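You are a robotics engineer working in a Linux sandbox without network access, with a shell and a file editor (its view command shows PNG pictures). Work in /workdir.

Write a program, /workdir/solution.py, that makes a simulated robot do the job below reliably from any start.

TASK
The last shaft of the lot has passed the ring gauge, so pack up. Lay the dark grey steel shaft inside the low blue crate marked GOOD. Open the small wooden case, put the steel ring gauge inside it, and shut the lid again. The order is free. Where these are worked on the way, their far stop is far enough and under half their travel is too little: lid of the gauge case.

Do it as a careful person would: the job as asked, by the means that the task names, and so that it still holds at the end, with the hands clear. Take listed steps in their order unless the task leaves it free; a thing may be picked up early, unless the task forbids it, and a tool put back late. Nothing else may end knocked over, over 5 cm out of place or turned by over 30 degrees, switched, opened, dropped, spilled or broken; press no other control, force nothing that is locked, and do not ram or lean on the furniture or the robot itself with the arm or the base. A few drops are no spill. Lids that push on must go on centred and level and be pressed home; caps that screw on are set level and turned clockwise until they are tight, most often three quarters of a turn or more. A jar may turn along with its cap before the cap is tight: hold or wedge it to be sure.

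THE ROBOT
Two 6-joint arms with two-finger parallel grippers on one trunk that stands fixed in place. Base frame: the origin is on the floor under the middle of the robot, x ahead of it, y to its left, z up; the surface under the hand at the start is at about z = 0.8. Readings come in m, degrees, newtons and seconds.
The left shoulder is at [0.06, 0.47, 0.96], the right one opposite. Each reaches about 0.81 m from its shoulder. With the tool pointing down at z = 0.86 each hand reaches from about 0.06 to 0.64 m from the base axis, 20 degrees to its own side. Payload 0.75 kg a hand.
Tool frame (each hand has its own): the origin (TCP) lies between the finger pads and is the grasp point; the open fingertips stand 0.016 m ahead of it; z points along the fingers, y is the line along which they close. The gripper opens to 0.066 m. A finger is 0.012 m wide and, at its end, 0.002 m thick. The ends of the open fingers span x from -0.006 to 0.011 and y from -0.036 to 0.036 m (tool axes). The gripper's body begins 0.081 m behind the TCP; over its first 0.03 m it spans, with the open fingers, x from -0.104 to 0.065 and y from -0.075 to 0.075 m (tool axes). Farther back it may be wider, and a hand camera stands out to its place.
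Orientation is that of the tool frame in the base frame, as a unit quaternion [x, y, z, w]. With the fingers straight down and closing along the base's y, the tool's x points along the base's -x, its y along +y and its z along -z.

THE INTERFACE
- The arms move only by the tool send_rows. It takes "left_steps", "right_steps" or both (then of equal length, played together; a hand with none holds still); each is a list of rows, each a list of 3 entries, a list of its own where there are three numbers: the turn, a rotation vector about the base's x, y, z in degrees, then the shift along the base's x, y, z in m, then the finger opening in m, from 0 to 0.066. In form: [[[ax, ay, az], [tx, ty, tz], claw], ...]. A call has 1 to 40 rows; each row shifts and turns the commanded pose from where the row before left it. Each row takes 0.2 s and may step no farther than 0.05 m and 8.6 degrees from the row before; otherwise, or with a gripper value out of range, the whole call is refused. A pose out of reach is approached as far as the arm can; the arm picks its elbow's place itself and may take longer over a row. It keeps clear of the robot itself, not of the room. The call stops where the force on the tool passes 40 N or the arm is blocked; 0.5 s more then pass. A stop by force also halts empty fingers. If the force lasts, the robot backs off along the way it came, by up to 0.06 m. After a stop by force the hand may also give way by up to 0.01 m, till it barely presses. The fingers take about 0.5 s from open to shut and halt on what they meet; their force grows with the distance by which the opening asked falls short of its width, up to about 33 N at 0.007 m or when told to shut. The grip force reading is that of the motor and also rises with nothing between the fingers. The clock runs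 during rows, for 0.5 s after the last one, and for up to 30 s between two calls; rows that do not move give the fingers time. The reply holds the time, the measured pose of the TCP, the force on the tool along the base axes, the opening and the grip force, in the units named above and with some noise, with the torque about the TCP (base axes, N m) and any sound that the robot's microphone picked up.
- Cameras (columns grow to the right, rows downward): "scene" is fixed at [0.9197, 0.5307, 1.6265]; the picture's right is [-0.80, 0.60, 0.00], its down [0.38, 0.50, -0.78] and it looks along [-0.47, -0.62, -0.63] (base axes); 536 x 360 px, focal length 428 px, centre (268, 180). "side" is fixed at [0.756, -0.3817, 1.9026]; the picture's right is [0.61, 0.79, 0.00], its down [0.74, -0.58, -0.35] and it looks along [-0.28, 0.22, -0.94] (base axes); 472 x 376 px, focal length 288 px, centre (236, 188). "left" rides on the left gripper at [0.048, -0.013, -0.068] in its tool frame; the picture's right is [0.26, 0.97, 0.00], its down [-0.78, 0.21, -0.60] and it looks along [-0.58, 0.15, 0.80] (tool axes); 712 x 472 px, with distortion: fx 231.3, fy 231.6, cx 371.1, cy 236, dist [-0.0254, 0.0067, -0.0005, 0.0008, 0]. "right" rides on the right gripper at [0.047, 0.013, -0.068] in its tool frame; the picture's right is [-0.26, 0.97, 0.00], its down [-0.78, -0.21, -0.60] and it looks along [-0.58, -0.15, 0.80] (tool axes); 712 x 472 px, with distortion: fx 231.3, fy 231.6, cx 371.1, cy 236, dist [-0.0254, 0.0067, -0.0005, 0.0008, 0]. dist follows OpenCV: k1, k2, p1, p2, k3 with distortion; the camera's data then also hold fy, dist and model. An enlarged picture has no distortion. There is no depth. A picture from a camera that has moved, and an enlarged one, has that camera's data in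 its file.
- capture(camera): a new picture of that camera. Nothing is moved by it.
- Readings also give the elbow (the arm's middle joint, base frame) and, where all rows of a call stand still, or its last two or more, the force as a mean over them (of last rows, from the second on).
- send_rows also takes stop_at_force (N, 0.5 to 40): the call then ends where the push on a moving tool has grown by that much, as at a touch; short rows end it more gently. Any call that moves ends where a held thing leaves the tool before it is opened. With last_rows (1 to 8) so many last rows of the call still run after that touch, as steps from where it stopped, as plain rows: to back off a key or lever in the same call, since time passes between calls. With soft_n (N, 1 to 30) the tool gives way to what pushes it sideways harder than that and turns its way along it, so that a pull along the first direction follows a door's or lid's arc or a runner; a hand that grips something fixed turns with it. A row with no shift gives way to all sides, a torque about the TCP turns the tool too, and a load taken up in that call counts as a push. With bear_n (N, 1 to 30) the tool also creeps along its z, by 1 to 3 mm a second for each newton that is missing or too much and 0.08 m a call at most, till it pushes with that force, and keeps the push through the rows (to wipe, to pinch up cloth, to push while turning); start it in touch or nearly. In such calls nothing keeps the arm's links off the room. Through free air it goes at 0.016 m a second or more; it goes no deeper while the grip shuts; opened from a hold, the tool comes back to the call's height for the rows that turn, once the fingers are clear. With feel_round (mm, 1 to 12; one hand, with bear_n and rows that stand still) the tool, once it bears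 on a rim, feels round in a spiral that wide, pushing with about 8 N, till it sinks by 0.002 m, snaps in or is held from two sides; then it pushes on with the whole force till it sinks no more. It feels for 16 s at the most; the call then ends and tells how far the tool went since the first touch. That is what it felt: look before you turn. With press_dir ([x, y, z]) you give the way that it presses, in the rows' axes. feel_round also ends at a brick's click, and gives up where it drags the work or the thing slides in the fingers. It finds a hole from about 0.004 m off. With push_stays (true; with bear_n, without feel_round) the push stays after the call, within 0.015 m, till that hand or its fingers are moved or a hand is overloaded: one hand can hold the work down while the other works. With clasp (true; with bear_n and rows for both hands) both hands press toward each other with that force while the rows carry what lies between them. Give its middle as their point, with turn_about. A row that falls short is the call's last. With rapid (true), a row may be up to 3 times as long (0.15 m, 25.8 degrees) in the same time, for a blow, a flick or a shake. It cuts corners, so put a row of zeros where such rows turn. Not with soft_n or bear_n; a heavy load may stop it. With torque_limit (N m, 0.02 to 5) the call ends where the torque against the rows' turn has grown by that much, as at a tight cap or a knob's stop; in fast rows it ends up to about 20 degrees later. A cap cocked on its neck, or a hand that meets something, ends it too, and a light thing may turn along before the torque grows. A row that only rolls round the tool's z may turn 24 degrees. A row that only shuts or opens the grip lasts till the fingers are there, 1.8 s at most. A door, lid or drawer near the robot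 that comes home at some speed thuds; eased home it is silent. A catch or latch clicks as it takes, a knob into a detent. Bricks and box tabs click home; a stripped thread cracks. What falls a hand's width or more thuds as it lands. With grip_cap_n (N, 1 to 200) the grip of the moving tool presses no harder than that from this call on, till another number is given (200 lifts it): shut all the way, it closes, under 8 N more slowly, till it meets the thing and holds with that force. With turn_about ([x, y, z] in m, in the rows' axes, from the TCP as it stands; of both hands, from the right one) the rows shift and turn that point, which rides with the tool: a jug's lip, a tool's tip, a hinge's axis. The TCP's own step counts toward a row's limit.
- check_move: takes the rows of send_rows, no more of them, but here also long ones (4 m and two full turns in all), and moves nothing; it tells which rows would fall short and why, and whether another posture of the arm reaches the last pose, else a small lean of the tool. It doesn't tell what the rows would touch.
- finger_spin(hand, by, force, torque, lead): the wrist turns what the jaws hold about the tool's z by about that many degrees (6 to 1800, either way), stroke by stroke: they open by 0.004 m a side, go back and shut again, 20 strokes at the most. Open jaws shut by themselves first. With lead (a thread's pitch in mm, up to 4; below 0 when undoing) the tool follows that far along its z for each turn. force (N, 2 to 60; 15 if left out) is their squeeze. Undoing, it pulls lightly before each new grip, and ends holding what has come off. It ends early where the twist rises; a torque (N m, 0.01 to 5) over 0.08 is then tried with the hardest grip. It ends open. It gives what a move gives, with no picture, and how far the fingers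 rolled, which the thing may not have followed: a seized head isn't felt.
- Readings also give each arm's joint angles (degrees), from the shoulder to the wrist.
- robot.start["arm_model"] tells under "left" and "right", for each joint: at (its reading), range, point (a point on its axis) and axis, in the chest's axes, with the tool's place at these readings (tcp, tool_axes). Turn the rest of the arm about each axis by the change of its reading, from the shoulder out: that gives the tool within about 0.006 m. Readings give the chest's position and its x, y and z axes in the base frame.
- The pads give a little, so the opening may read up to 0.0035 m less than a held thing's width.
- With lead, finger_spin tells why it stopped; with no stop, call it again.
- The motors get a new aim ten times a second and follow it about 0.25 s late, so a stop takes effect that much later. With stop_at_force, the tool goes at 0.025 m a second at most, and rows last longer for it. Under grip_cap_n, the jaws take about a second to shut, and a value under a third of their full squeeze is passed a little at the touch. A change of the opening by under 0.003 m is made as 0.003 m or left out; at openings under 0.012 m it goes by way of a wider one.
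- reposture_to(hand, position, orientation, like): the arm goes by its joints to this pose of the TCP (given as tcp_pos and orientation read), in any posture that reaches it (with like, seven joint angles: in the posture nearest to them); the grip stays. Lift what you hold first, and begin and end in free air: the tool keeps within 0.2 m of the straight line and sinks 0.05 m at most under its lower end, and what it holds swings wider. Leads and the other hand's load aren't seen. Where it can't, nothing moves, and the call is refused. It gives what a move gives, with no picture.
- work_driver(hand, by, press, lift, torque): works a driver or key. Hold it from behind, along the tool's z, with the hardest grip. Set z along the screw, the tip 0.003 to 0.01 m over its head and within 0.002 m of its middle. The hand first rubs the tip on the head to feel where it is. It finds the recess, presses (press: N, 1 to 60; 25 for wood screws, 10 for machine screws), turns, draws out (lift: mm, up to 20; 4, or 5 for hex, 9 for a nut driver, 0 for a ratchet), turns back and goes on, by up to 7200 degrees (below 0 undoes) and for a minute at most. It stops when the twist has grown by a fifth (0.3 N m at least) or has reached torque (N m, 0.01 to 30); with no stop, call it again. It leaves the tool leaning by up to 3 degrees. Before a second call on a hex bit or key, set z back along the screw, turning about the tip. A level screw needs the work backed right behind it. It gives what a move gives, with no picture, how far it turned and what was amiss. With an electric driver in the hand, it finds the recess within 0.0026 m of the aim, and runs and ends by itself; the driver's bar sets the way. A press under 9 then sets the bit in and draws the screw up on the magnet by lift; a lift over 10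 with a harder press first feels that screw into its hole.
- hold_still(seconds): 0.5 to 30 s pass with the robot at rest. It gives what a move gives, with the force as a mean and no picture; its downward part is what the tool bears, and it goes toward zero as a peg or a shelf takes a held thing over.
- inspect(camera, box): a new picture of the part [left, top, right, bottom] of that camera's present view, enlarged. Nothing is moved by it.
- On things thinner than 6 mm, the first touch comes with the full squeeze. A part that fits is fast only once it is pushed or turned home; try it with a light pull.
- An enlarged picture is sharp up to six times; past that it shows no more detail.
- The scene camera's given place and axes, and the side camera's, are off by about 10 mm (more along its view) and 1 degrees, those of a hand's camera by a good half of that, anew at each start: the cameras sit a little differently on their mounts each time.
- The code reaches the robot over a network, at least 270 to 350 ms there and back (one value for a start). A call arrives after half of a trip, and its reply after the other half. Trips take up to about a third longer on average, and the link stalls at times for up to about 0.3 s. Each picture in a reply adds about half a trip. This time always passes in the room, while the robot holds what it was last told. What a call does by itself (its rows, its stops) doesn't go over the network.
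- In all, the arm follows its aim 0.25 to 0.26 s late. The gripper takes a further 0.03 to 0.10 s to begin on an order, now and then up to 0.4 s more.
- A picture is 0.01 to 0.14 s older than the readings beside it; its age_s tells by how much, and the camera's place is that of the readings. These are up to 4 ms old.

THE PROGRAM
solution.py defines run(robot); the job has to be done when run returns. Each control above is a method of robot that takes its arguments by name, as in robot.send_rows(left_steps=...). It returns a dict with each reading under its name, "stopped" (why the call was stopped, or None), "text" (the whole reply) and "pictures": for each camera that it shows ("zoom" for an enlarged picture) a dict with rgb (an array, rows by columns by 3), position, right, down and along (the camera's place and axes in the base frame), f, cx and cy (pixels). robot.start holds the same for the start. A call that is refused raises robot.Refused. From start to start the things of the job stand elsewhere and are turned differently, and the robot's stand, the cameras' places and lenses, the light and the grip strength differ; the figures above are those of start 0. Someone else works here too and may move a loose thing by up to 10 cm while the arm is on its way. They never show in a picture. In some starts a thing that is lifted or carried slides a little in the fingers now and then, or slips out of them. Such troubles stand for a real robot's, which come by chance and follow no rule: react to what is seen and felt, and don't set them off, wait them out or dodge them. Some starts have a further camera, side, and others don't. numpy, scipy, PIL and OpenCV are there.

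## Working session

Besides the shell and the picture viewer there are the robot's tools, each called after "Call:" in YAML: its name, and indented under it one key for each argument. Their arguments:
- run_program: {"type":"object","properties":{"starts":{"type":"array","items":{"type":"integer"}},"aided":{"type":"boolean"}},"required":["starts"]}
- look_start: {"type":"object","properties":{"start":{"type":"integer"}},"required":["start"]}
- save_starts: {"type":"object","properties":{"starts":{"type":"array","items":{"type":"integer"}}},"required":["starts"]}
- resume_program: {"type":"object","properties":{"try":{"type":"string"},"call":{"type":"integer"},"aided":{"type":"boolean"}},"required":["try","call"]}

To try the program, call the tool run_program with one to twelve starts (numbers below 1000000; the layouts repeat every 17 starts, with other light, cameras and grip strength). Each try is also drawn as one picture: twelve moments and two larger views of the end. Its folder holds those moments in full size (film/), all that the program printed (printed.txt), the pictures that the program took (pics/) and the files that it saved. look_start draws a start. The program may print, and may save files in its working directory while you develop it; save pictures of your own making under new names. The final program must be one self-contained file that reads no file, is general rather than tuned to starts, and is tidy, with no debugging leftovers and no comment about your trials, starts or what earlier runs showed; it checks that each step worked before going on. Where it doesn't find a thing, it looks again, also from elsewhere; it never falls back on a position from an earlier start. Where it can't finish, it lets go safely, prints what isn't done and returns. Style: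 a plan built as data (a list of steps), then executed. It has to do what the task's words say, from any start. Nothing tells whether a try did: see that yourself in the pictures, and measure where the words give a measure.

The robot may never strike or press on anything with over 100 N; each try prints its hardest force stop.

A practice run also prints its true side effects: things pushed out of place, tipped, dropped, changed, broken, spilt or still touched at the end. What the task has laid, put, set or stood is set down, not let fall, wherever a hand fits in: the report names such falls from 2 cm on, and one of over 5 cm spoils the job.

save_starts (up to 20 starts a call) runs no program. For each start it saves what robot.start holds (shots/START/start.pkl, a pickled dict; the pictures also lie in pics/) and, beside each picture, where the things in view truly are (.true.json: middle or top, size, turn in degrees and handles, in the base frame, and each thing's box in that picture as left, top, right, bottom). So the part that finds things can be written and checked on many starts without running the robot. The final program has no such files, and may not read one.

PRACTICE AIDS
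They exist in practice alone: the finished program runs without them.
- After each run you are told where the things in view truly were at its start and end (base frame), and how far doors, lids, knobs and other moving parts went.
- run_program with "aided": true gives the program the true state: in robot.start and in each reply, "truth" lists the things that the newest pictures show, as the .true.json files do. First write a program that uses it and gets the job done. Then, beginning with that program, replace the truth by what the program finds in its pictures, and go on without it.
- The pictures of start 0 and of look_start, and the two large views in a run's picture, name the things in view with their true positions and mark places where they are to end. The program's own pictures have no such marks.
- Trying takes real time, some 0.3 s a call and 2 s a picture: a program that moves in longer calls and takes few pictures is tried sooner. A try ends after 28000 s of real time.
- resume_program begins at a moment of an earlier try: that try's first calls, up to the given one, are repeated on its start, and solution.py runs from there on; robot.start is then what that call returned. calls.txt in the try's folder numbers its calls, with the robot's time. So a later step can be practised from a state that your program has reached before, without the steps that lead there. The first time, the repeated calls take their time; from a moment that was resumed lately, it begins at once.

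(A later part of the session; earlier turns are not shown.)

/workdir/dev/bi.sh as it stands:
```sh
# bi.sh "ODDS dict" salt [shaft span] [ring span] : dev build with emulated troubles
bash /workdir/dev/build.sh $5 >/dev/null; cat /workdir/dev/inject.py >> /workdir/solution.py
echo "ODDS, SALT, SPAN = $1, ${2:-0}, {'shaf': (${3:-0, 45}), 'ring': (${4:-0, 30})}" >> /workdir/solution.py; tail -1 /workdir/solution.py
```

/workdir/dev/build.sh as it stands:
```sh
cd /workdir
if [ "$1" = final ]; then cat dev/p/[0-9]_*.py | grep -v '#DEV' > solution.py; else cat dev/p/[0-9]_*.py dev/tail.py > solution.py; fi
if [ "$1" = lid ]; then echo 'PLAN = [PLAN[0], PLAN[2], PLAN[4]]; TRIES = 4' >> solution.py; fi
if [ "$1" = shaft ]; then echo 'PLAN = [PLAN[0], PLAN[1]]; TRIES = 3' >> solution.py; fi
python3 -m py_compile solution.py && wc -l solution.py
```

```bash
cd /workdir; grep -A60 "STEP flip" runs/026_*/out.txt | grep -v WRIST | cut -c1-200; grep -i repost runs/026*/calls.txt | cut -c1-400
```

```text
STEP flip
  t24 c9 l -> [360 170 900 | -45 0 10] e [-1.1  1.8 -4. ] F [-10  12   0] op 65.9   
J [ 44.8  11.9 104.1   0.3  54.6  -0.6]
  t26 c10 l -> [380 150 900 | -45 15 40] e [ 1.1 -2.7  4.3] F [  8 -10  -2] op 65.9   
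J [ 53.2   5.4 123.5 -57.2  20.4  52.1]
  t28 c11 l -> [380 150 900 | -45 15 65] e [ 1.7  0.5 -1. ] F [ 2 -4  8] op 65.9   
J [  49.9    8.9  140.  -161.6   35.5  153.2]
  t30 c12 l -> [380 150 900 | -45 3 65] e [ 0.2 -0.6  1. ] F [  7 -11 -10] op 65.9   
J [  46.3    7.9  140.3 -175.    33.4  173.8]
   ! left hand out of reach, approached as far as the arm can: row 1 (row 1: joint 4, 6 at its end (1 is at the shoulder); short by 0.002 m and 3.0 degrees)
  t31 c13 l -> [380 150 900 | -45 -10 65] e [-0.3  0.5  1.8] F [  8  -8 -11] op 65.9   
J [  46.3    7.5  140.4 -175.    33.   174.6]
  t34 c14 l -> [380 151 1022 | -44 2 65] e [-3.2  3.3  9.4] F [-2 -2 -9] op 65.9   
  t42 c16 l -> [330 423 1000 | 0 0 0] e [ 0.6 -1.5  4.6] F [ 0 -1  8] op 65.9   
J [  9.4 -15.1 113.7   0.9  81.    8.9]
  t46 c17 r -> [330 -423 1000 | 0 0 0] e [-0.9  2.3  3.9] F [14  3  3] op 65.9   
  t52 c18 l -> [294 38 959 | -30 0 4] e [-0.1 -0.5 -1.3] F [ 2 -4  8] op 65.9   
M#6_1 l case free 0.83 at [328.1  34.8] yaw -9.3 lid -0.0 off [ 0.1 -2.2] -1.3 truelid -0.0 dz -0.9
  search case 0.93 [327.  45.] -8 0
M#6_2 l case free 0.83 at [332.8  38.4] yaw -8.8 lid -0.0 off [4.8 1.4] -0.8 truelid -0.0 dz -0.9
M#6_3 l case free 0.72 at [334.3  35.6] yaw 170.9 lid 0.0 off [ 6.3 -1.4] 178.9 truelid -0.0 dz -1.2
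M#6_4 l case free 0.72 at [335.8  36.6] yaw 171.1 lid 0.0 off [ 7.8 -0.4] 179.1 truelid -0.0 dz -1.2
All is packed up.
cpu 6
15 37.6 s reposture_to
```

```bash
cd /workdir; bash dev/bi.sh "{'noside':1,'drop shaf':1,'drop ring':1,'move shaf':.6,'move ring':.6,'move case':.6,'shift case':.3,'shift crat':.2}" 1 "0, 36" "0, 25"; cat dev/s.sh dev/l.sh
```

```text
ODDS, SALT, SPAN = {'noside':1,'drop shaf':1,'drop ring':1,'move shaf':.6,'move ring':.6,'move case':.6,'shift case':.3,'shift crat':.2}, 1, {'shaf': (0, 36), 'ring': (0, 25)}
# s.sh rundirs : key lines of the logs
for d in "$@"; do echo "== $d"; grep -E "^(STEP|INJECT|route|swing|berth|grasp|cpu|Not|All|Trace|[a-z ]+: )|MOVED|STOP|!|Error" $d/out.txt | grep -v "force on the tool changed" | cut -c1-170 | sed 's/  */ /g; s/^STEP /\n/' | tr '\n' '|' | sed 's/||/\n/g'; echo; done
# l.sh rundir from to : the log, compact
sed -n "${2:-1},${3:-9999}p" $1/out.txt | cut -c1-170 | sed 's/  */ /g; s/\[ /[/g'
```

Call:
run_program:
  starts: [206,207,209,210,211,212]
  aided: true

```text
start 206: the program ran to its end; ended at 11 s after 5 calls; force stops 0; side effects: none; picture: runs/027_start206/film.png
truly, at the start (base frame, m): dark steel shaft middle [0.39, -0.239, 0.805], turned 15.0 degrees; crate for good shafts top [0.78, -0.32, 0.814], turned -90.0 degrees; lid of the gauge case middle [0.329, 0.037, 0.824], turned to -0.0 degrees (shut 0.0, open 105.0); 10 mm GO ring gauge middle [0.493, -0.163, 0.805], turned -97.0 degrees; gauge case top [0.328, 0.037, 0.806], turned 83.0 degrees; wooden gauge case middle [0.328, 0.037, 0.81], turned 83.0 degrees; dial needle middle [0.614, 0.02, 0.931], turned to -0.1 degrees (shut 0.0, open 576.0); dial arm middle [0.638, 0.016, 0.925], turned to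 -0.0 degrees (shut 0.0, open 100.0); dial plunger middle [0.625, 0.02, 0.874], slid to -0.0 (shut 0.0, open 0.008); crate for good shafts middle [0.78, -0.32, 0.837], turned -90.0 degrees
truly, at the end (base frame, m): dark steel shaft middle [0.39, -0.239, 0.805], turned 15.0 degrees; crate for good shafts top [0.78, -0.32, 0.814], turned -90.0 degrees; lid of the gauge case middle [0.329, 0.037, 0.824], turned to -0.0 degrees (shut 0.0, open 105.0); 10 mm GO ring gauge middle [0.493, -0.163, 0.805], turned -97.0 degrees; gauge case top [0.328, 0.037, 0.806], turned 83.0 degrees; right bench drawer middle [0.443, -0.48, 0.652], slid to 0.0 (shut 0.0, open 0.34); steel shaft middle [0.697, 0.475, 0.805], turned 180.0 degrees; steel shaft middle [0.701, 0.444, 0.805], turned -180.0 degrees; steel shaft middle [0.698, 0.496, 0.805], turned -180.0 degrees; steel shaft middle [0.697, 0.506, 0.805], turned -180.0 degrees; steel shaft middle [0.709, 0.454, 0.805], turned -180.0 degrees; wooden gauge case middle [0.328, 0.037, 0.81], turned 83.0 degrees; red-marked steel shaft middle [0.712, 0.465, 0.805], turned -180.0 degrees; reject crate middle [0.67, -0.64, 0.837], turned -90.0 degrees; steel shaft middle [0.712, 0.486, 0.805], turned -180.0 degrees; yellow-marked steel shaft middle [0.707, 0.515, 0.805], turned 180.0 degrees
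truly, parts that move: lid of the gauge case turns from 0 (shut) to 105 (open) degrees: -0 at the start, -0 to -0 on the way, -0 at the end; dial needle turns from 0 (shut) to 576 (open) degrees: -0.1 at the start, -0.1 to -0.1 on the way, -0.1 at the end; dial arm turns from 0 (shut) to 100 (open) degrees: -0 at the start, -0 to -0 on the way, -0 at the end; dial plunger slides from 0 (shut) to 8 (open) mm: -0 at the start, -0 to -0 on the way, -0 at the end; right bench drawer slides from 0 (shut) to 340 (open) mm: 0 at the start, 0 to 0 on the way, 0 at the end
EXCEPTION

start 207: the program ran to its end; ended at 13 s after 5 calls; force stops 0; side effects: none; picture: runs/027_start207/film.png
truly, at the start (base frame, m): dark steel shaft middle [0.433, -0.277, 0.805], turned -141.0 degrees; crate for good shafts top [0.78, -0.37, 0.814], turned -90.0 degrees; lid of the gauge case middle [0.359, 0.191, 0.824], turned to -0.0 degrees (shut 0.0, open 105.0); 10 mm GO ring gauge middle [0.532, -0.02, 0.805], turned -58.0 degrees; gauge case top [0.36, 0.191, 0.806], turned -72.0 degrees; wooden gauge case middle [0.36, 0.191, 0.81], turned -72.0 degrees; dial arm middle [0.638, -0.034, 0.925], turned to -0.0 degrees (shut 0.0, open 100.0); dial plunger middle [0.625, -0.03, 0.874], slid to -0.0 (shut 0.0, open 0.008)
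truly, at the end (base frame, m): dark steel shaft middle [0.433, -0.277, 0.805], turned -141.0 degrees; crate for good shafts top [0.78, -0.37, 0.814], turned -90.0 degrees; lid of the gauge case middle [0.359, 0.191, 0.824], turned to -0.0 degrees (shut 0.0, open 105.0); 10 mm GO ring gauge middle [0.532, -0.02, 0.805], turned -58.0 degrees; gauge case top [0.36, 0.191, 0.806], turned -72.0 degrees; wooden gauge case middle [0.36, 0.191, 0.81], turned -72.0 degrees; right bench drawer middle [0.443, -0.53, 0.652], slid to 0.0 (shut 0.0, open 0.34); steel shaft middle [0.697, 0.425, 0.805], turned 180.0 degrees; steel shaft middle [0.697, 0.456, 0.805], turned -180.0 degrees; steel shaft middle [0.698, 0.446, 0.805], turned -180.0 degrees; steel shaft middle [0.701, 0.394, 0.805], turned -180.0 degrees; left bench drawer middle [0.443, 0.63, 0.652], slid to 0.0 (shut 0.0, open 0.34); yellow-marked steel shaft middle [0.707, 0.465, 0.805], turned 180.0 degrees; steel shaft middle [0.709, 0.404, 0.805], turned -180.0 degrees; red-marked steel shaft middle [0.712, 0.415, 0.805], turned -180.0 degrees; steel shaft middle [0.712, 0.436, 0.805], turned -180.0 degrees
truly, parts that move: lid of the gauge case turns from 0 (shut) to 105 (open) degrees: -0 at the start, -0 to -0 on the way, -0 at the end; dial arm turns from 0 (shut) to 100 (open) degrees: -0 at the start, -0 to -0 on the way, -0 at the end; dial plunger slides from 0 (shut) to 8 (open) mm: -0 at the start, -0 to -0 on the way, -0 at the end; left bench drawer slides from 0 (shut) to 340 (open) mm: 0 at the start, 0 to 0 on the way, 0 at the end; right bench drawer slides from 0 (shut) to 340 (open) mm: 0 at the start, 0 to 0 on the way, 0 at the end
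EXCEPTION

start 209: the program ran to its end; ended at 12 s after 5 calls; force stops 0; side effects: none; picture: runs/027_start209/film.png
truly, at the start (base frame, m): dark steel shaft middle [0.329, -0.269, 0.805], turned 32.0 degrees; crate for good shafts top [0.73, -0.32, 0.814], turned -90.0 degrees; lid of the gauge case middle [0.434, 0.073, 0.824], turned to -0.0 degrees (shut 0.0, open 105.0); 10 mm GO ring gauge middle [0.353, -0.147, 0.805], turned -68.0 degrees; gauge case top [0.435, 0.073, 0.806], turned -136.0 degrees; wooden gauge case middle [0.435, 0.073, 0.81], turned -136.0 degrees; dial needle middle [0.564, 0.02, 0.931], turned to -0.1 degrees (shut 0.0, open 576.0); dial arm middle [0.588, 0.016, 0.925], turned to -0.0 degrees (shut 0.0, open 100.0); dial plunger middle [0.575, 0.02, 0.874], slid to -0.0 (shut 0.0, open 0.008)
truly, at the end (base frame, m): dark steel shaft middle [0.329, -0.269, 0.805], turned 32.0 degrees; crate for good shafts top [0.73, -0.32, 0.814], turned -90.0 degrees; lid of the gauge case middle [0.434, 0.073, 0.824], turned to -0.0 degrees (shut 0.0, open 105.0); 10 mm GO ring gauge middle [0.353, -0.147, 0.805], turned -68.0 degrees; gauge case top [0.435, 0.073, 0.806], turned -136.0 degrees; steel shaft middle [0.647, 0.475, 0.805], turned 180.0 degrees; steel shaft middle [0.651, 0.444, 0.805], turned 180.0 degrees; steel shaft middle [0.648, 0.495, 0.805], turned 180.0 degrees; steel shaft middle [0.647, 0.506, 0.805], turned 180.0 degrees; steel shaft middle [0.659, 0.454, 0.805], turned 180.0 degrees; red-marked steel shaft middle [0.662, 0.465, 0.805], turned 180.0 degrees; steel shaft middle [0.662, 0.485, 0.805], turned 180.0 degrees; yellow-marked steel shaft middle [0.657, 0.515, 0.805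], turned 180.0 degrees; reject crate middle [0.62, -0.64, 0.837], turned -90.0 degrees; wooden gauge case middle [0.435, 0.073, 0.81], turned -136.0 degrees
truly, parts that move: lid of the gauge case turns from 0 (shut) to 105 (open) degrees: -0 at the start, -0 to -0 on the way, -0 at the end; dial needle turns from 0 (shut) to 576 (open) degrees: -0.1 at the start, -0.1 to -0.1 on the way, -0.1 at the end; dial arm turns from 0 (shut) to 100 (open) degrees: -0 at the start, -0 to -0 on the way, -0 at the end; dial plunger slides from 0 (shut) to 8 (open) mm: -0 at the start, -0 to -0 on the way, -0 at the end
EXCEPTION

start 210: the program ran to its end; ended at 12 s after 5 calls; force stops 0; side effects: none; picture: runs/027_start210/film.png
truly, at the start (base frame, m): dark steel shaft middle [0.266, -0.088, 0.805], turned 72.0 degrees; crate for good shafts top [0.73, -0.37, 0.814], turned -90.0 degrees; lid of the gauge case middle [0.345, 0.172, 0.824], turned to -0.0 degrees (shut 0.0, open 105.0); 10 mm GO ring gauge middle [0.415, -0.075, 0.805], turned -19.0 degrees; gauge case top [0.344, 0.173, 0.806], turned 55.0 degrees; wooden gauge case middle [0.344, 0.173, 0.81], turned 55.0 degrees; dial arm middle [0.588, -0.034, 0.925], turned to -0.0 degrees (shut 0.0, open 100.0); dial plunger middle [0.575, -0.03, 0.874], slid to -0.0 (shut 0.0, open 0.008)
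truly, at the end (base frame, m): dark steel shaft middle [0.266, -0.088, 0.805], turned 72.0 degrees; crate for good shafts top [0.73, -0.37, 0.814], turned -90.0 degrees; lid of the gauge case middle [0.345, 0.172, 0.824], turned to -0.0 degrees (shut 0.0, open 105.0); 10 mm GO ring gauge middle [0.415, -0.075, 0.805], turned -19.0 degrees; gauge case top [0.344, 0.173, 0.806], turned 55.0 degrees; wooden gauge case middle [0.344, 0.173, 0.81], turned 55.0 degrees; steel shaft middle [0.647, 0.425, 0.805], turned 180.0 degrees; steel shaft middle [0.647, 0.456, 0.805], turned 180.0 degrees; steel shaft middle [0.648, 0.445, 0.805], turned 180.0 degrees; steel shaft middle [0.651, 0.394, 0.805], turned 180.0 degrees; yellow-marked steel shaft middle [0.657, 0.465, 0.805], turned 180.0 degrees; steel shaft middle [0.659, 0.404, 0.805], turned 180.0 degrees; red-marked steel shaft middle [0.662, 0.415, 0.805], turned 180.0 degrees; steel shaft middle [0.662, 0.435, 0.805], turned 180.0 degrees; reject crate middle [0.62, -0.69, 0.837], turned -90.0 degrees; crate for good shafts middle [0.73, -0.37, 0.837], turned -90.0 degrees
truly, parts that move: lid of the gauge case turns from 0 (shut) to 105 (open) degrees: -0 at the start, -0 to -0 on the way, -0 at the end; dial arm turns from 0 (shut) to 100 (open) degrees: -0 at the start, -0 to -0 on the way, -0 at the end; dial plunger slides from 0 (shut) to 8 (open) mm: -0 at the start, -0 to -0 on the way, -0 at the end; right bench drawer slides from 0 (shut) to 340 (open) mm: 0 at the start, 0 to 0 on the way, 0 at the end
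EXCEPTION

start 211: the program ran to its end; ended at 13 s after 5 calls; force stops 0; side effects: none; picture: runs/027_start211/film.png
truly, at the start (base frame, m): dark steel shaft middle [0.371, -0.177, 0.805], turned 11.0 degrees; crate for good shafts top [0.73, -0.32, 0.814], turned -90.0 degrees; lid of the gauge case middle [0.284, 0.086, 0.824], turned to -0.0 degrees (shut 0.0, open 105.0); 10 mm GO ring gauge middle [0.416, -0.022, 0.805], turned -73.0 degrees; gauge case top [0.284, 0.087, 0.806], turned -16.0 degrees; wooden gauge case middle [0.284, 0.087, 0.81], turned -16.0 degrees; dial arm middle [0.588, 0.016, 0.925], turned to -0.0 degrees (shut 0.0, open 100.0); dial plunger middle [0.575, 0.02, 0.874], slid to -0.0 (shut 0.0, open 0.008)
truly, at the end (base frame, m): dark steel shaft middle [0.371, -0.177, 0.805], turned 11.0 degrees; crate for good shafts top [0.73, -0.32, 0.814], turned -90.0 degrees; lid of the gauge case middle [0.284, 0.086, 0.824], turned to -0.0 degrees (shut 0.0, open 105.0); 10 mm GO ring gauge middle [0.416, -0.022, 0.805], turned -73.0 degrees; gauge case top [0.284, 0.087, 0.806], turned -16.0 degrees; steel shaft middle [0.647, 0.475, 0.805], turned 180.0 degrees; steel shaft middle [0.651, 0.444, 0.805], turned 180.0 degrees; steel shaft middle [0.648, 0.495, 0.805], turned 180.0 degrees; steel shaft middle [0.647, 0.506, 0.805], turned 180.0 degrees; steel shaft middle [0.659, 0.454, 0.805], turned 180.0 degrees; red-marked steel shaft middle [0.662, 0.465, 0.805], turned 180.0 degrees; wooden gauge case middle [0.284, 0.087, 0.81], turned -16.0 degrees; steel shaft middle [0.662, 0.485, 0.805], turned 180.0 degrees; yellow-marked steel shaft middle [0.657, 0.515, 0.805], turned 180.0 degrees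; reject crate middle [0.62, -0.64, 0.837], turned -90.0 degrees
truly, parts that move: lid of the gauge case turns from 0 (shut) to 105 (open) degrees: -0 at the start, -0 to -0 on the way, -0 at the end; dial arm turns from 0 (shut) to 100 (open) degrees: -0 at the start, -0 to -0 on the way, -0 at the end; dial plunger slides from 0 (shut) to 8 (open) mm: -0 at the start, -0 to -0 on the way, -0 at the end; right bench drawer slides from 0 (shut) to 340 (open) mm: 0 at the start, 0 to 0 on the way, 0 at the end
EXCEPTION

start 212: the program ran to its end; ended at 12 s after 5 calls; force stops 0; side effects: none; picture: runs/027_start212/film.png
truly, at the start (base frame, m): dark steel shaft middle [0.285, -0.216, 0.805], turned 77.0 degrees; crate for good shafts top [0.73, -0.37, 0.814], turned -90.0 degrees; lid of the gauge case middle [0.361, 0.132, 0.824], turned to -0.0 degrees (shut 0.0, open 105.0); 10 mm GO ring gauge middle [0.407, -0.09, 0.805], turned -106.0 degrees; gauge case top [0.361, 0.133, 0.806], turned -16.0 degrees; wooden gauge case middle [0.361, 0.133, 0.81], turned -16.0 degrees; dial needle middle [0.564, -0.03, 0.931], turned to -0.1 degrees (shut 0.0, open 576.0); dial arm middle [0.588, -0.034, 0.925], turned to -0.0 degrees (shut 0.0, open 100.0); dial plunger middle [0.575, -0.03, 0.874], slid to -0.0 (shut 0.0, open 0.008)
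truly, at the end (base frame, m): dark steel shaft middle [0.285, -0.216, 0.805], turned 77.0 degrees; crate for good shafts top [0.73, -0.37, 0.814], turned -90.0 degrees; lid of the gauge case middle [0.361, 0.132, 0.824], turned to -0.0 degrees (shut 0.0, open 105.0); 10 mm GO ring gauge middle [0.407, -0.09, 0.805], turned -106.0 degrees; gauge case top [0.361, 0.133, 0.806], turned -16.0 degrees; wooden gauge case middle [0.361, 0.133, 0.81], turned -16.0 degrees; steel shaft middle [0.647, 0.425, 0.805], turned 180.0 degrees; steel shaft middle [0.647, 0.456, 0.805], turned -180.0 degrees; steel shaft middle [0.648, 0.446, 0.805], turned -180.0 degrees; steel shaft middle [0.651, 0.394, 0.805], turned -180.0 degrees; yellow-marked steel shaft middle [0.657, 0.465, 0.805], turned 180.0 degrees; steel shaft middle [0.659, 0.404, 0.805], turned -180.0 degrees; red-marked steel shaft middle [0.662, 0.415, 0.805], turned -180.0 degrees; steel shaft middle [0.662, 0.436, 0.805], turned -180.0 degrees; reject crate middle [0.62, -0.69, 0.837], turned -90.0 degrees; crate for good shafts middle [0.73, -0.37, 0.837], turned -90.0 degrees
truly, parts that move: lid of the gauge case turns from 0 (shut) to 105 (open) degrees: -0 at the start, -0 to -0 on the way, -0 at the end; dial needle turns from 0 (shut) to 576 (open) degrees: -0.1 at the start, -0.1 to -0.1 on the way, -0.1 at the end; dial arm turns from 0 (shut) to 100 (open) degrees: -0 at the start, -0 to -0 on the way, -0 at the end; dial plunger slides from 0 (shut) to 8 (open) mm: -0 at the start, -0 to -0 on the way, -0 at the end
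EXCEPTION
```

```bash
cd /workdir; tail -25 runs/027_start206/out.txt | cut -c1-200
```

```text
    try: _run(REC)
         ~~~~^^^^^
  File "solution.py", line 1367, in run
    if step.needs in undone or not execute(job, step):
                                   ~~~~~~~^^^^^^^^^^^
  File "solution.py", line 1351, in execute
    step.act(job, *step.arguments)
    ~~~~~~~~^^^^^^^^^^^^^^^^^^^^^^
  File "solution.py", line 1245, in get_ready
    self.find(CRATE)
    ~~~~~~~~~^^^^^^^
  File "solution.py", line 1166, in find
    outlook = choose_outlook(self.scene, looker, thing, spot)
  File "solution.py", line 1084, in choose_outlook
    cost, k = choose(arm, aims[:, None], [OPEN], scene.obstacles(without=arm.load and arm.load.thing), extra)
              ~~~~~~^^^^^^^^^^^^^^^^^^^^^^^^^^^^^^^^^^^^^^^^^^^^^^^^^^^^^^^^^^^^^^^^^^^^^^^^^^^^^^^^^^^^^^^^^
  File "solution.py", line 949, in choose
    points, costs, best = gripper_points(*openings), arm.strain(options).max(1) + extra, (np.inf, 0)
                                                     ~~~~~~~~~~^^^^^^^^^
  File "solution.py", line 682, in strain
    droop = np.arccos(np.minimum(stretch / SPAN, 1)) - np.arcsin(wrist[:, 2] / stretch)
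                                 ~~~~~~~~^~~~~~
TypeError: unsupported operand type(s) for /: 'float' and 'dict'

cpu 2
```

```bash
cd /workdir; sed -i 's/SPAN/ROWSPAN/g' dev/inject.py dev/bi.sh; bash dev/bi.sh "{'noside':1,'drop shaf':1,'drop ring':1,'move shaf':.6,'move ring':.6,'move case':.6,'shift case':.3,'shift crat':.2}" 1 "0, 36" "0, 25"
```

```text
ODDS, SALT, ROWSPAN = {'noside':1,'drop shaf':1,'drop ring':1,'move shaf':.6,'move ring':.6,'move case':.6,'shift case':.3,'shift crat':.2}, 1, {'shaf': (0, 36), 'ring': (0, 25)}
```

Call:
run_program:
  starts: [206,207,209,210,211,212]
  aided: true

```text
start 206: the program ran to its end; ended at 972 s after 398 calls; force stops 2, the hardest at 40 N; side effects: ring go was dropped, not set down; black shaft was dropped, not set down; dark steel shaft was let fall 9 cm into its place; picture: runs/028_start206/film.png
truly, at the start (base frame, m): dark steel shaft middle [0.39, -0.239, 0.805], turned 15.0 degrees; crate for good shafts top [0.78, -0.32, 0.814], turned -90.0 degrees; lid of the gauge case middle [0.329, 0.037, 0.824], turned to -0.0 degrees (shut 0.0, open 105.0); 10 mm GO ring gauge middle [0.493, -0.163, 0.805], turned -97.0 degrees; gauge case top [0.328, 0.037, 0.806], turned 83.0 degrees; wooden gauge case middle [0.328, 0.037, 0.81], turned 83.0 degrees; dial needle middle [0.614, 0.02, 0.931], turned to -0.1 degrees (shut 0.0, open 576.0); dial arm middle [0.638, 0.016, 0.925], turned to -0.0 degrees (shut 0.0, open 100.0); dial plunger middle [0.625, 0.02, 0.874], slid to -0.0 (shut 0.0, open 0.008); crate for good shafts middle [0.78, -0.32, 0.837], turned -90.0 degrees
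truly, at the end (base frame, m): dark steel shaft middle [0.747, -0.348, 0.819], turned 41.0 degrees; crate for good shafts top [0.78, -0.32, 0.814], turned -90.0 degrees; lid of the gauge case middle [0.327, 0.034, 0.824], turned to -0.0 degrees (shut 0.0, open 105.0); 10 mm GO ring gauge middle [0.33, 0.031, 0.811], turned -135.0 degrees; gauge case top [0.326, 0.034, 0.806], turned 82.0 degrees; right bench drawer middle [0.443, -0.48, 0.652], slid to 0.0 (shut 0.0, open 0.34); steel shaft middle [0.697, 0.475, 0.805], turned 180.0 degrees; reject crate middle [0.67, -0.64, 0.837], turned -90.0 degrees; steel shaft middle [0.701, 0.444, 0.805], turned -180.0 degrees; steel shaft middle [0.698, 0.496, 0.805], turned -180.0 degrees; steel shaft middle [0.697, 0.506, 0.805], turned -180.0 degrees; steel shaft middle [0.709, 0.454, 0.805], turned -180.0 degrees; wooden gauge case middle [0.326, 0.034, 0.81], turned 82.0 degrees; red-marked steel shaft middle [0.712, 0.465, 0.805], turned -180.0 degrees
truly, parts that move: lid of the gauge case turns from 0 (shut) to 105 (open) degrees: -0 at the start, -0 to 105 on the way, -0 at the end; dial needle turns from 0 (shut) to 576 (open) degrees: -0.1 at the start, -0.1 to -0.1 on the way, -0.1 at the end; dial arm turns from 0 (shut) to 100 (open) degrees: -0 at the start, -0 to -0 on the way, -0 at the end; dial plunger slides from 0 (shut) to 8 (open) mm: -0 at the start, -0 to -0 on the way, -0 at the end; right bench drawer slides from 0 (shut) to 340 (open) mm: 0 at the start, 0 to 0 on the way, 0 at the end; digital scale tare button slides from 0 (shut) to 2 (open) mm: -0 at the start, -0 to -0 on the way, -0 at the end; sliding jaw of the caliper slides from 0 (shut) to 130 (open) mm: 20 at the start, 20 to 20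 on the way, 20 at the end
lay the shaft in the crate: the shaft has been moved
lay the shaft in the crate: the shaft slipped out of the fingers
lay the shaft in the crate: the right hand did not get there (stopped in row 3 (right hand): the force on the tool passed its limit at 40 N (the readings are from after the stop); the commanded pose is now the measured one)
lay the shaft in the crate: the shaft has been moved
lay the shaft in the crate: the shaft slipped out of the fingers
lay the shaft in the crate: the right hand did not get there (stopped in row 7 (right hand): the force on the tool passed its limit at 40 N (the readings are from after the stop); the commanded pose is now the measured one)
open the case: the case has been moved
put the ring gauge in the case: the ring gauge slipped out of the fingers
put the ring gauge in the case: the ring gauge is not where it was
put the ring gauge in the case: the ring gauge is not where it was
put the ring gauge in the case: the ring gauge is not where it was
put the ring gauge in the case: the ring gauge is not where it was
put the ring gauge in the case: the ring gauge is not where it was
put the ring gauge in the case: the ring gauge is not where it was

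start 207: the program ran to its end; ended at 594 s after 220 calls; force stops 0; side effects: ring go was dropped, not set down; picture: runs/028_start207/film.png
truly, at the start (base frame, m): dark steel shaft middle [0.433, -0.277, 0.805], turned -141.0 degrees; crate for good shafts top [0.78, -0.37, 0.814], turned -90.0 degrees; lid of the gauge case middle [0.359, 0.191, 0.824], turned to -0.0 degrees (shut 0.0, open 105.0); 10 mm GO ring gauge middle [0.532, -0.02, 0.805], turned -58.0 degrees; gauge case top [0.36, 0.191, 0.806], turned -72.0 degrees; wooden gauge case middle [0.36, 0.191, 0.81], turned -72.0 degrees; dial arm middle [0.638, -0.034, 0.925], turned to -0.0 degrees (shut 0.0, open 100.0); dial plunger middle [0.625, -0.03, 0.874], slid to -0.0 (shut 0.0, open 0.008)
truly, at the end (base frame, m): dark steel shaft middle [0.76, -0.367, 0.819], turned -136.0 degrees; crate for good shafts top [0.78, -0.37, 0.814], turned -90.0 degrees; lid of the gauge case middle [0.365, 0.193, 0.824], turned to -0.0 degrees (shut 0.0, open 105.0); 10 mm GO ring gauge middle [0.363, 0.19, 0.811], turned -23.0 degrees; gauge case top [0.366, 0.194, 0.806], turned -69.0 degrees; wooden gauge case middle [0.366, 0.194, 0.81], turned -69.0 degrees; right bench drawer middle [0.443, -0.53, 0.652], slid to 0.0 (shut 0.0, open 0.34); steel shaft middle [0.697, 0.425, 0.805], turned 180.0 degrees; steel shaft middle [0.697, 0.456, 0.805], turned -180.0 degrees; steel shaft middle [0.698, 0.446, 0.805], turned -180.0 degrees; steel shaft middle [0.701, 0.394, 0.805], turned -180.0 degrees; yellow-marked steel shaft middle [0.707, 0.465, 0.805], turned 180.0 degrees; steel shaft middle [0.709, 0.404, 0.805], turned -180.0 degrees; red-marked steel shaft middle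 [0.712, 0.415, 0.805], turned -180.0 degrees; steel shaft middle [0.712, 0.436, 0.805], turned -180.0 degrees
truly, parts that move: lid of the gauge case turns from 0 (shut) to 105 (open) degrees: -0 at the start, -0 to 105 on the way, -0 at the end; dial arm turns from 0 (shut) to 100 (open) degrees: -0 at the start, -0 to -0 on the way, -0 at the end; dial plunger slides from 0 (shut) to 8 (open) mm: -0 at the start, -0 to -0 on the way, -0 at the end; left bench drawer slides from 0 (shut) to 340 (open) mm: 0 at the start, 0 to 0 on the way, 0 at the end; right bench drawer slides from 0 (shut) to 340 (open) mm: 0 at the start, 0 to 0 on the way, 0 at the end; dial needle turns from 0 (shut) to 576 (open) degrees: -0.1 at the start, -0.1 to -0.1 on the way, -0.1 at the end; sliding jaw of the caliper slides from 0 (shut) to 130 (open) mm: 20 at the start, 20 to 20 on the way, 20 at the end
lay the shaft in the crate: the shaft has been moved
lay the shaft in the crate: the crate has been moved
lay the shaft in the crate: the shaft slipped out of the fingers
lay the shaft in the crate: the shaft is out of reach
lay the shaft in the crate: the shaft is out of reach
lay the shaft in the crate: the shaft has been moved
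put the ring gauge in the case: the ring gauge slipped out of the fingers

start 209: the program ran to its end; ended at 930 s after 385 calls; force stops 0; side effects: ring go was dropped, not set down; picture: runs/028_start209/film.png
truly, at the start (base frame, m): dark steel shaft middle [0.329, -0.269, 0.805], turned 32.0 degrees; crate for good shafts top [0.73, -0.32, 0.814], turned -90.0 degrees; lid of the gauge case middle [0.434, 0.073, 0.824], turned to -0.0 degrees (shut 0.0, open 105.0); 10 mm GO ring gauge middle [0.353, -0.147, 0.805], turned -68.0 degrees; gauge case top [0.435, 0.073, 0.806], turned -136.0 degrees; wooden gauge case middle [0.435, 0.073, 0.81], turned -136.0 degrees; dial needle middle [0.564, 0.02, 0.931], turned to -0.1 degrees (shut 0.0, open 576.0); dial arm middle [0.588, 0.016, 0.925], turned to -0.0 degrees (shut 0.0, open 100.0); dial plunger middle [0.575, 0.02, 0.874], slid to -0.0 (shut 0.0, open 0.008)
truly, at the end (base frame, m): dark steel shaft middle [0.664, -0.357, 0.819], turned 48.0 degrees; crate for good shafts top [0.73, -0.32, 0.814], turned -90.0 degrees; lid of the gauge case middle [0.442, 0.074, 0.835], turned to 14.6 degrees (shut 0.0, open 105.0); 10 mm GO ring gauge middle [0.392, 0.057, 0.821], turned 135.0 degrees; gauge case top [0.441, 0.075, 0.806], turned -135.0 degrees; steel shaft middle [0.651, 0.444, 0.805], turned 180.0 degrees; steel shaft middle [0.647, 0.475, 0.805], turned 180.0 degrees; steel shaft middle [0.648, 0.495, 0.805], turned 180.0 degrees; steel shaft middle [0.647, 0.506, 0.805], turned 180.0 degrees; steel shaft middle [0.659, 0.454, 0.805], turned 180.0 degrees; red-marked steel shaft middle [0.662, 0.465, 0.805], turned 180.0 degrees; steel shaft middle [0.662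, 0.485, 0.805], turned 180.0 degrees; yellow-marked steel shaft middle [0.657, 0.515, 0.805], turned 180.0 degrees; reject crate middle [0.62, -0.64, 0.837], turned -90.0 degrees; wooden gauge case middle [0.441, 0.075, 0.81], turned -135.0 degrees
truly, parts that move: lid of the gauge case turns from 0 (shut) to 105 (open) degrees: -0 at the start, -0 to 105 on the way, 14.6 at the end; dial needle turns from 0 (shut) to 576 (open) degrees: -0.1 at the start, -0.1 to -0.1 on the way, -0.1 at the end; dial arm turns from 0 (shut) to 100 (open) degrees: -0 at the start, -0 to -0 on the way, -0 at the end; dial plunger slides from 0 (shut) to 8 (open) mm: -0 at the start, -0 to -0 on the way, -0 at the end; digital scale tare button slides from 0 (shut) to 2 (open) mm: -0 at the start, -0 to -0 on the way, -0 at the end; sliding jaw of the caliper slides from 0 (shut) to 130 (open) mm: 20 at the start, 20 to 20 on the way, 20 at the end; right bench drawer slides from 0 (shut) to 340 (open) mm: 0 at the start, 0 to 0 on the way, 0 at the end
lay the shaft in the crate: the crate is not where it was
lay the shaft in the crate: the shaft slipped out of the fingers
put the ring gauge in the case: the ring gauge has been moved
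put the ring gauge in the case: the ring gauge slipped out of the fingers
put the ring gauge in the case: the ring gauge is out of reach
put the ring gauge in the case: the ring gauge is out of reach
put the ring gauge in the case: the ring gauge is out of reach
put the ring gauge in the case: the ring gauge is out of reach
put the ring gauge in the case: the ring gauge is out of reach
put the ring gauge in the case: the ring gauge is out of reach
Not done: put the ring gauge in the case; shut the case

start 210: the program ran to its end; ended at 502 s after 202 calls; force stops 0; side effects: none; picture: runs/028_start210/film.png
truly, at the start (base frame, m): dark steel shaft middle [0.266, -0.088, 0.805], turned 72.0 degrees; crate for good shafts top [0.73, -0.37, 0.814], turned -90.0 degrees; lid of the gauge case middle [0.345, 0.172, 0.824], turned to -0.0 degrees (shut 0.0, open 105.0); 10 mm GO ring gauge middle [0.415, -0.075, 0.805], turned -19.0 degrees; gauge case top [0.344, 0.173, 0.806], turned 55.0 degrees; wooden gauge case middle [0.344, 0.173, 0.81], turned 55.0 degrees; dial arm middle [0.588, -0.034, 0.925], turned to -0.0 degrees (shut 0.0, open 100.0); dial plunger middle [0.575, -0.03, 0.874], slid to -0.0 (shut 0.0, open 0.008)
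truly, at the end (base frame, m): dark steel shaft middle [0.699, -0.373, 0.819], turned 130.0 degrees; crate for good shafts top [0.73, -0.37, 0.814], turned -90.0 degrees; lid of the gauge case middle [0.342, 0.17, 0.824], turned to -0.0 degrees (shut 0.0, open 105.0); 10 mm GO ring gauge middle [0.344, 0.169, 0.811], turned -155.0 degrees; gauge case top [0.341, 0.17, 0.806], turned 56.0 degrees; wooden gauge case middle [0.341, 0.17, 0.81], turned 56.0 degrees; steel shaft middle [0.647, 0.425, 0.805], turned 180.0 degrees; steel shaft middle [0.647, 0.456, 0.805], turned 180.0 degrees; steel shaft middle [0.648, 0.445, 0.805], turned 180.0 degrees; steel shaft middle [0.651, 0.394, 0.805], turned 180.0 degrees; yellow-marked steel shaft middle [0.657, 0.465, 0.805], turned 180.0 degrees; steel shaft middle [0.659, 0.404, 0.805], turned 180.0 degrees; red-marked steel shaft middle [0.662, 0.415, 0.805], turned 180.0 degrees; steel shaft middle [0.662, 0.435, 0.805], turned 180.0 degrees; reject crate middle [0.62, -0.69, 0.837], turned -90.0 degrees; steel shaft middle [0.555, 0.752, 0.819], turned -90.0 degrees
truly, parts that move: lid of the gauge case turns from 0 (shut) to 105 (open) degrees: -0 at the start, -0 to 105 on the way, -0 at the end; dial arm turns from 0 (shut) to 100 (open) degrees: -0 at the start, -0 to -0 on the way, -0 at the end; dial plunger slides from 0 (shut) to 8 (open) mm: -0 at the start, -0 to -0 on the way, -0 at the end; right bench drawer slides from 0 (shut) to 340 (open) mm: 0 at the start, 0 to 0 on the way, 0 at the end; dial needle turns from 0 (shut) to 576 (open) degrees: -0.1 at the start, -0.1 to -0.1 on the way, -0.1 at the end; sliding jaw of the caliper slides from 0 (shut) to 130 (open) mm: 20 at the start, 20 to 20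 on the way, 20 at the end
lay the shaft in the crate: the shaft slipped out of the fingers
open the case: the case has been moved
put the ring gauge in the case: the ring gauge has been moved
put the ring gauge in the case: the ring gauge slipped out of the fingers

start 211: the program ran to its end; ended at 455 s after 188 calls; force stops 0; side effects: none; picture: runs/028_start211/film.png
truly, at the start (base frame, m): dark steel shaft middle [0.371, -0.177, 0.805], turned 11.0 degrees; crate for good shafts top [0.73, -0.32, 0.814], turned -90.0 degrees; lid of the gauge case middle [0.284, 0.086, 0.824], turned to -0.0 degrees (shut 0.0, open 105.0); 10 mm GO ring gauge middle [0.416, -0.022, 0.805], turned -73.0 degrees; gauge case top [0.284, 0.087, 0.806], turned -16.0 degrees; wooden gauge case middle [0.284, 0.087, 0.81], turned -16.0 degrees; dial arm middle [0.588, 0.016, 0.925], turned to -0.0 degrees (shut 0.0, open 100.0); dial plunger middle [0.575, 0.02, 0.874], slid to -0.0 (shut 0.0, open 0.008)
truly, at the end (base frame, m): dark steel shaft middle [0.688, -0.341, 0.819], turned -134.0 degrees; crate for good shafts top [0.73, -0.32, 0.814], turned -90.0 degrees; lid of the gauge case middle [0.283, 0.09, 0.824], turned to -0.0 degrees (shut 0.0, open 105.0); 10 mm GO ring gauge middle [0.283, 0.086, 0.811], turned 149.0 degrees; gauge case top [0.284, 0.091, 0.806], turned -16.0 degrees; steel shaft middle [0.651, 0.444, 0.805], turned 180.0 degrees; steel shaft middle [0.647, 0.475, 0.805], turned 180.0 degrees; steel shaft middle [0.648, 0.495, 0.805], turned 180.0 degrees; steel shaft middle [0.647, 0.506, 0.805], turned 180.0 degrees; steel shaft middle [0.659, 0.454, 0.805], turned 180.0 degrees; red-marked steel shaft middle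 [0.662, 0.465, 0.805], turned 180.0 degrees; steel shaft middle [0.662, 0.485, 0.805], turned 180.0 degrees; yellow-marked steel shaft middle [0.657, 0.515, 0.805], turned 180.0 degrees; wooden gauge case middle [0.284, 0.091, 0.81], turned -16.0 degrees; reject crate middle [0.62, -0.64, 0.837], turned -90.0 degrees
truly, parts that move: lid of the gauge case turns from 0 (shut) to 105 (open) degrees: -0 at the start, -0 to 105 on the way, -0 at the end; dial arm turns from 0 (shut) to 100 (open) degrees: -0 at the start, -0 to -0 on the way, -0 at the end; dial plunger slides from 0 (shut) to 8 (open) mm: -0 at the start, -0 to -0 on the way, -0 at the end; right bench drawer slides from 0 (shut) to 340 (open) mm: 0 at the start, 0 to 0 on the way, 0 at the end; dial needle turns from 0 (shut) to 576 (open) degrees: -0.1 at the start, -0.1 to -0.1 on the way, -0.1 at the end; sliding jaw of the caliper slides from 0 (shut) to 130 (open) mm: 20 at the start, 20 to 20 on the way, 20 at the end
lay the shaft in the crate: the shaft slipped out of the fingers
open the case: the case has been moved
put the ring gauge in the case: the ring gauge slipped out of the fingers

start 212: the program ran to its end; ended at 507 s after 203 calls; force stops 0; side effects: ring go was dropped, not set down; picture: runs/028_start212/film.png
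truly, at the start (base frame, m): dark steel shaft middle [0.285, -0.216, 0.805], turned 77.0 degrees; crate for good shafts top [0.73, -0.37, 0.814], turned -90.0 degrees; lid of the gauge case middle [0.361, 0.132, 0.824], turned to -0.0 degrees (shut 0.0, open 105.0); 10 mm GO ring gauge middle [0.407, -0.09, 0.805], turned -106.0 degrees; gauge case top [0.361, 0.133, 0.806], turned -16.0 degrees; wooden gauge case middle [0.361, 0.133, 0.81], turned -16.0 degrees; dial needle middle [0.564, -0.03, 0.931], turned to -0.1 degrees (shut 0.0, open 576.0); dial arm middle [0.588, -0.034, 0.925], turned to -0.0 degrees (shut 0.0, open 100.0); dial plunger middle [0.575, -0.03, 0.874], slid to -0.0 (shut 0.0, open 0.008)
truly, at the end (base frame, m): dark steel shaft middle [0.695, -0.374, 0.819], turned 50.0 degrees; crate for good shafts top [0.73, -0.37, 0.814], turned -90.0 degrees; lid of the gauge case middle [0.366, 0.131, 0.824], turned to -0.0 degrees (shut 0.0, open 105.0); 10 mm GO ring gauge middle [0.365, 0.128, 0.811], turned -153.0 degrees; gauge case top [0.366, 0.132, 0.806], turned -16.0 degrees; wooden gauge case middle [0.366, 0.132, 0.81], turned -16.0 degrees; steel shaft middle [0.647, 0.425, 0.805], turned 180.0 degrees; steel shaft middle [0.647, 0.456, 0.805], turned -180.0 degrees; steel shaft middle [0.648, 0.446, 0.805], turned -180.0 degrees; steel shaft middle [0.651, 0.394, 0.805], turned -180.0 degrees; yellow-marked steel shaft middle [0.657, 0.465, 0.805], turned 180.0 degrees; steel shaft middle [0.659, 0.404, 0.805], turned -180.0 degrees; red-marked steel shaft middle [0.662, 0.415, 0.805], turned -180.0 degrees; steel shaft middle [0.662, 0.436, 0.805], turned -180.0 degrees; reject crate middle [0.62, -0.69, 0.837], turned -90.0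 degrees; crate for good shafts middle [0.73, -0.37, 0.837], turned -90.0 degrees
truly, parts that move: lid of the gauge case turns from 0 (shut) to 105 (open) degrees: -0 at the start, -0 to 105 on the way, -0 at the end; dial needle turns from 0 (shut) to 576 (open) degrees: -0.1 at the start, -0.1 to -0.1 on the way, -0.1 at the end; dial arm turns from 0 (shut) to 100 (open) degrees: -0 at the start, -0 to -0 on the way, -0 at the end; dial plunger slides from 0 (shut) to 8 (open) mm: -0 at the start, -0 to -0 on the way, -0 at the end; right bench drawer slides from 0 (shut) to 340 (open) mm: 0 at the start, 0 to 0 on the way, 0 at the end; sliding jaw of the caliper slides from 0 (shut) to 130 (open) mm: 20 at the start, 20 to 20 on the way, 20 at the end
lay the shaft in the crate: the shaft has been moved
lay the shaft in the crate: the shaft slipped out of the fingers
open the case: the case has been moved
put the ring gauge in the case: the ring gauge has been moved
put the ring gauge in the case: the ring gauge slipped out of the fingers
```

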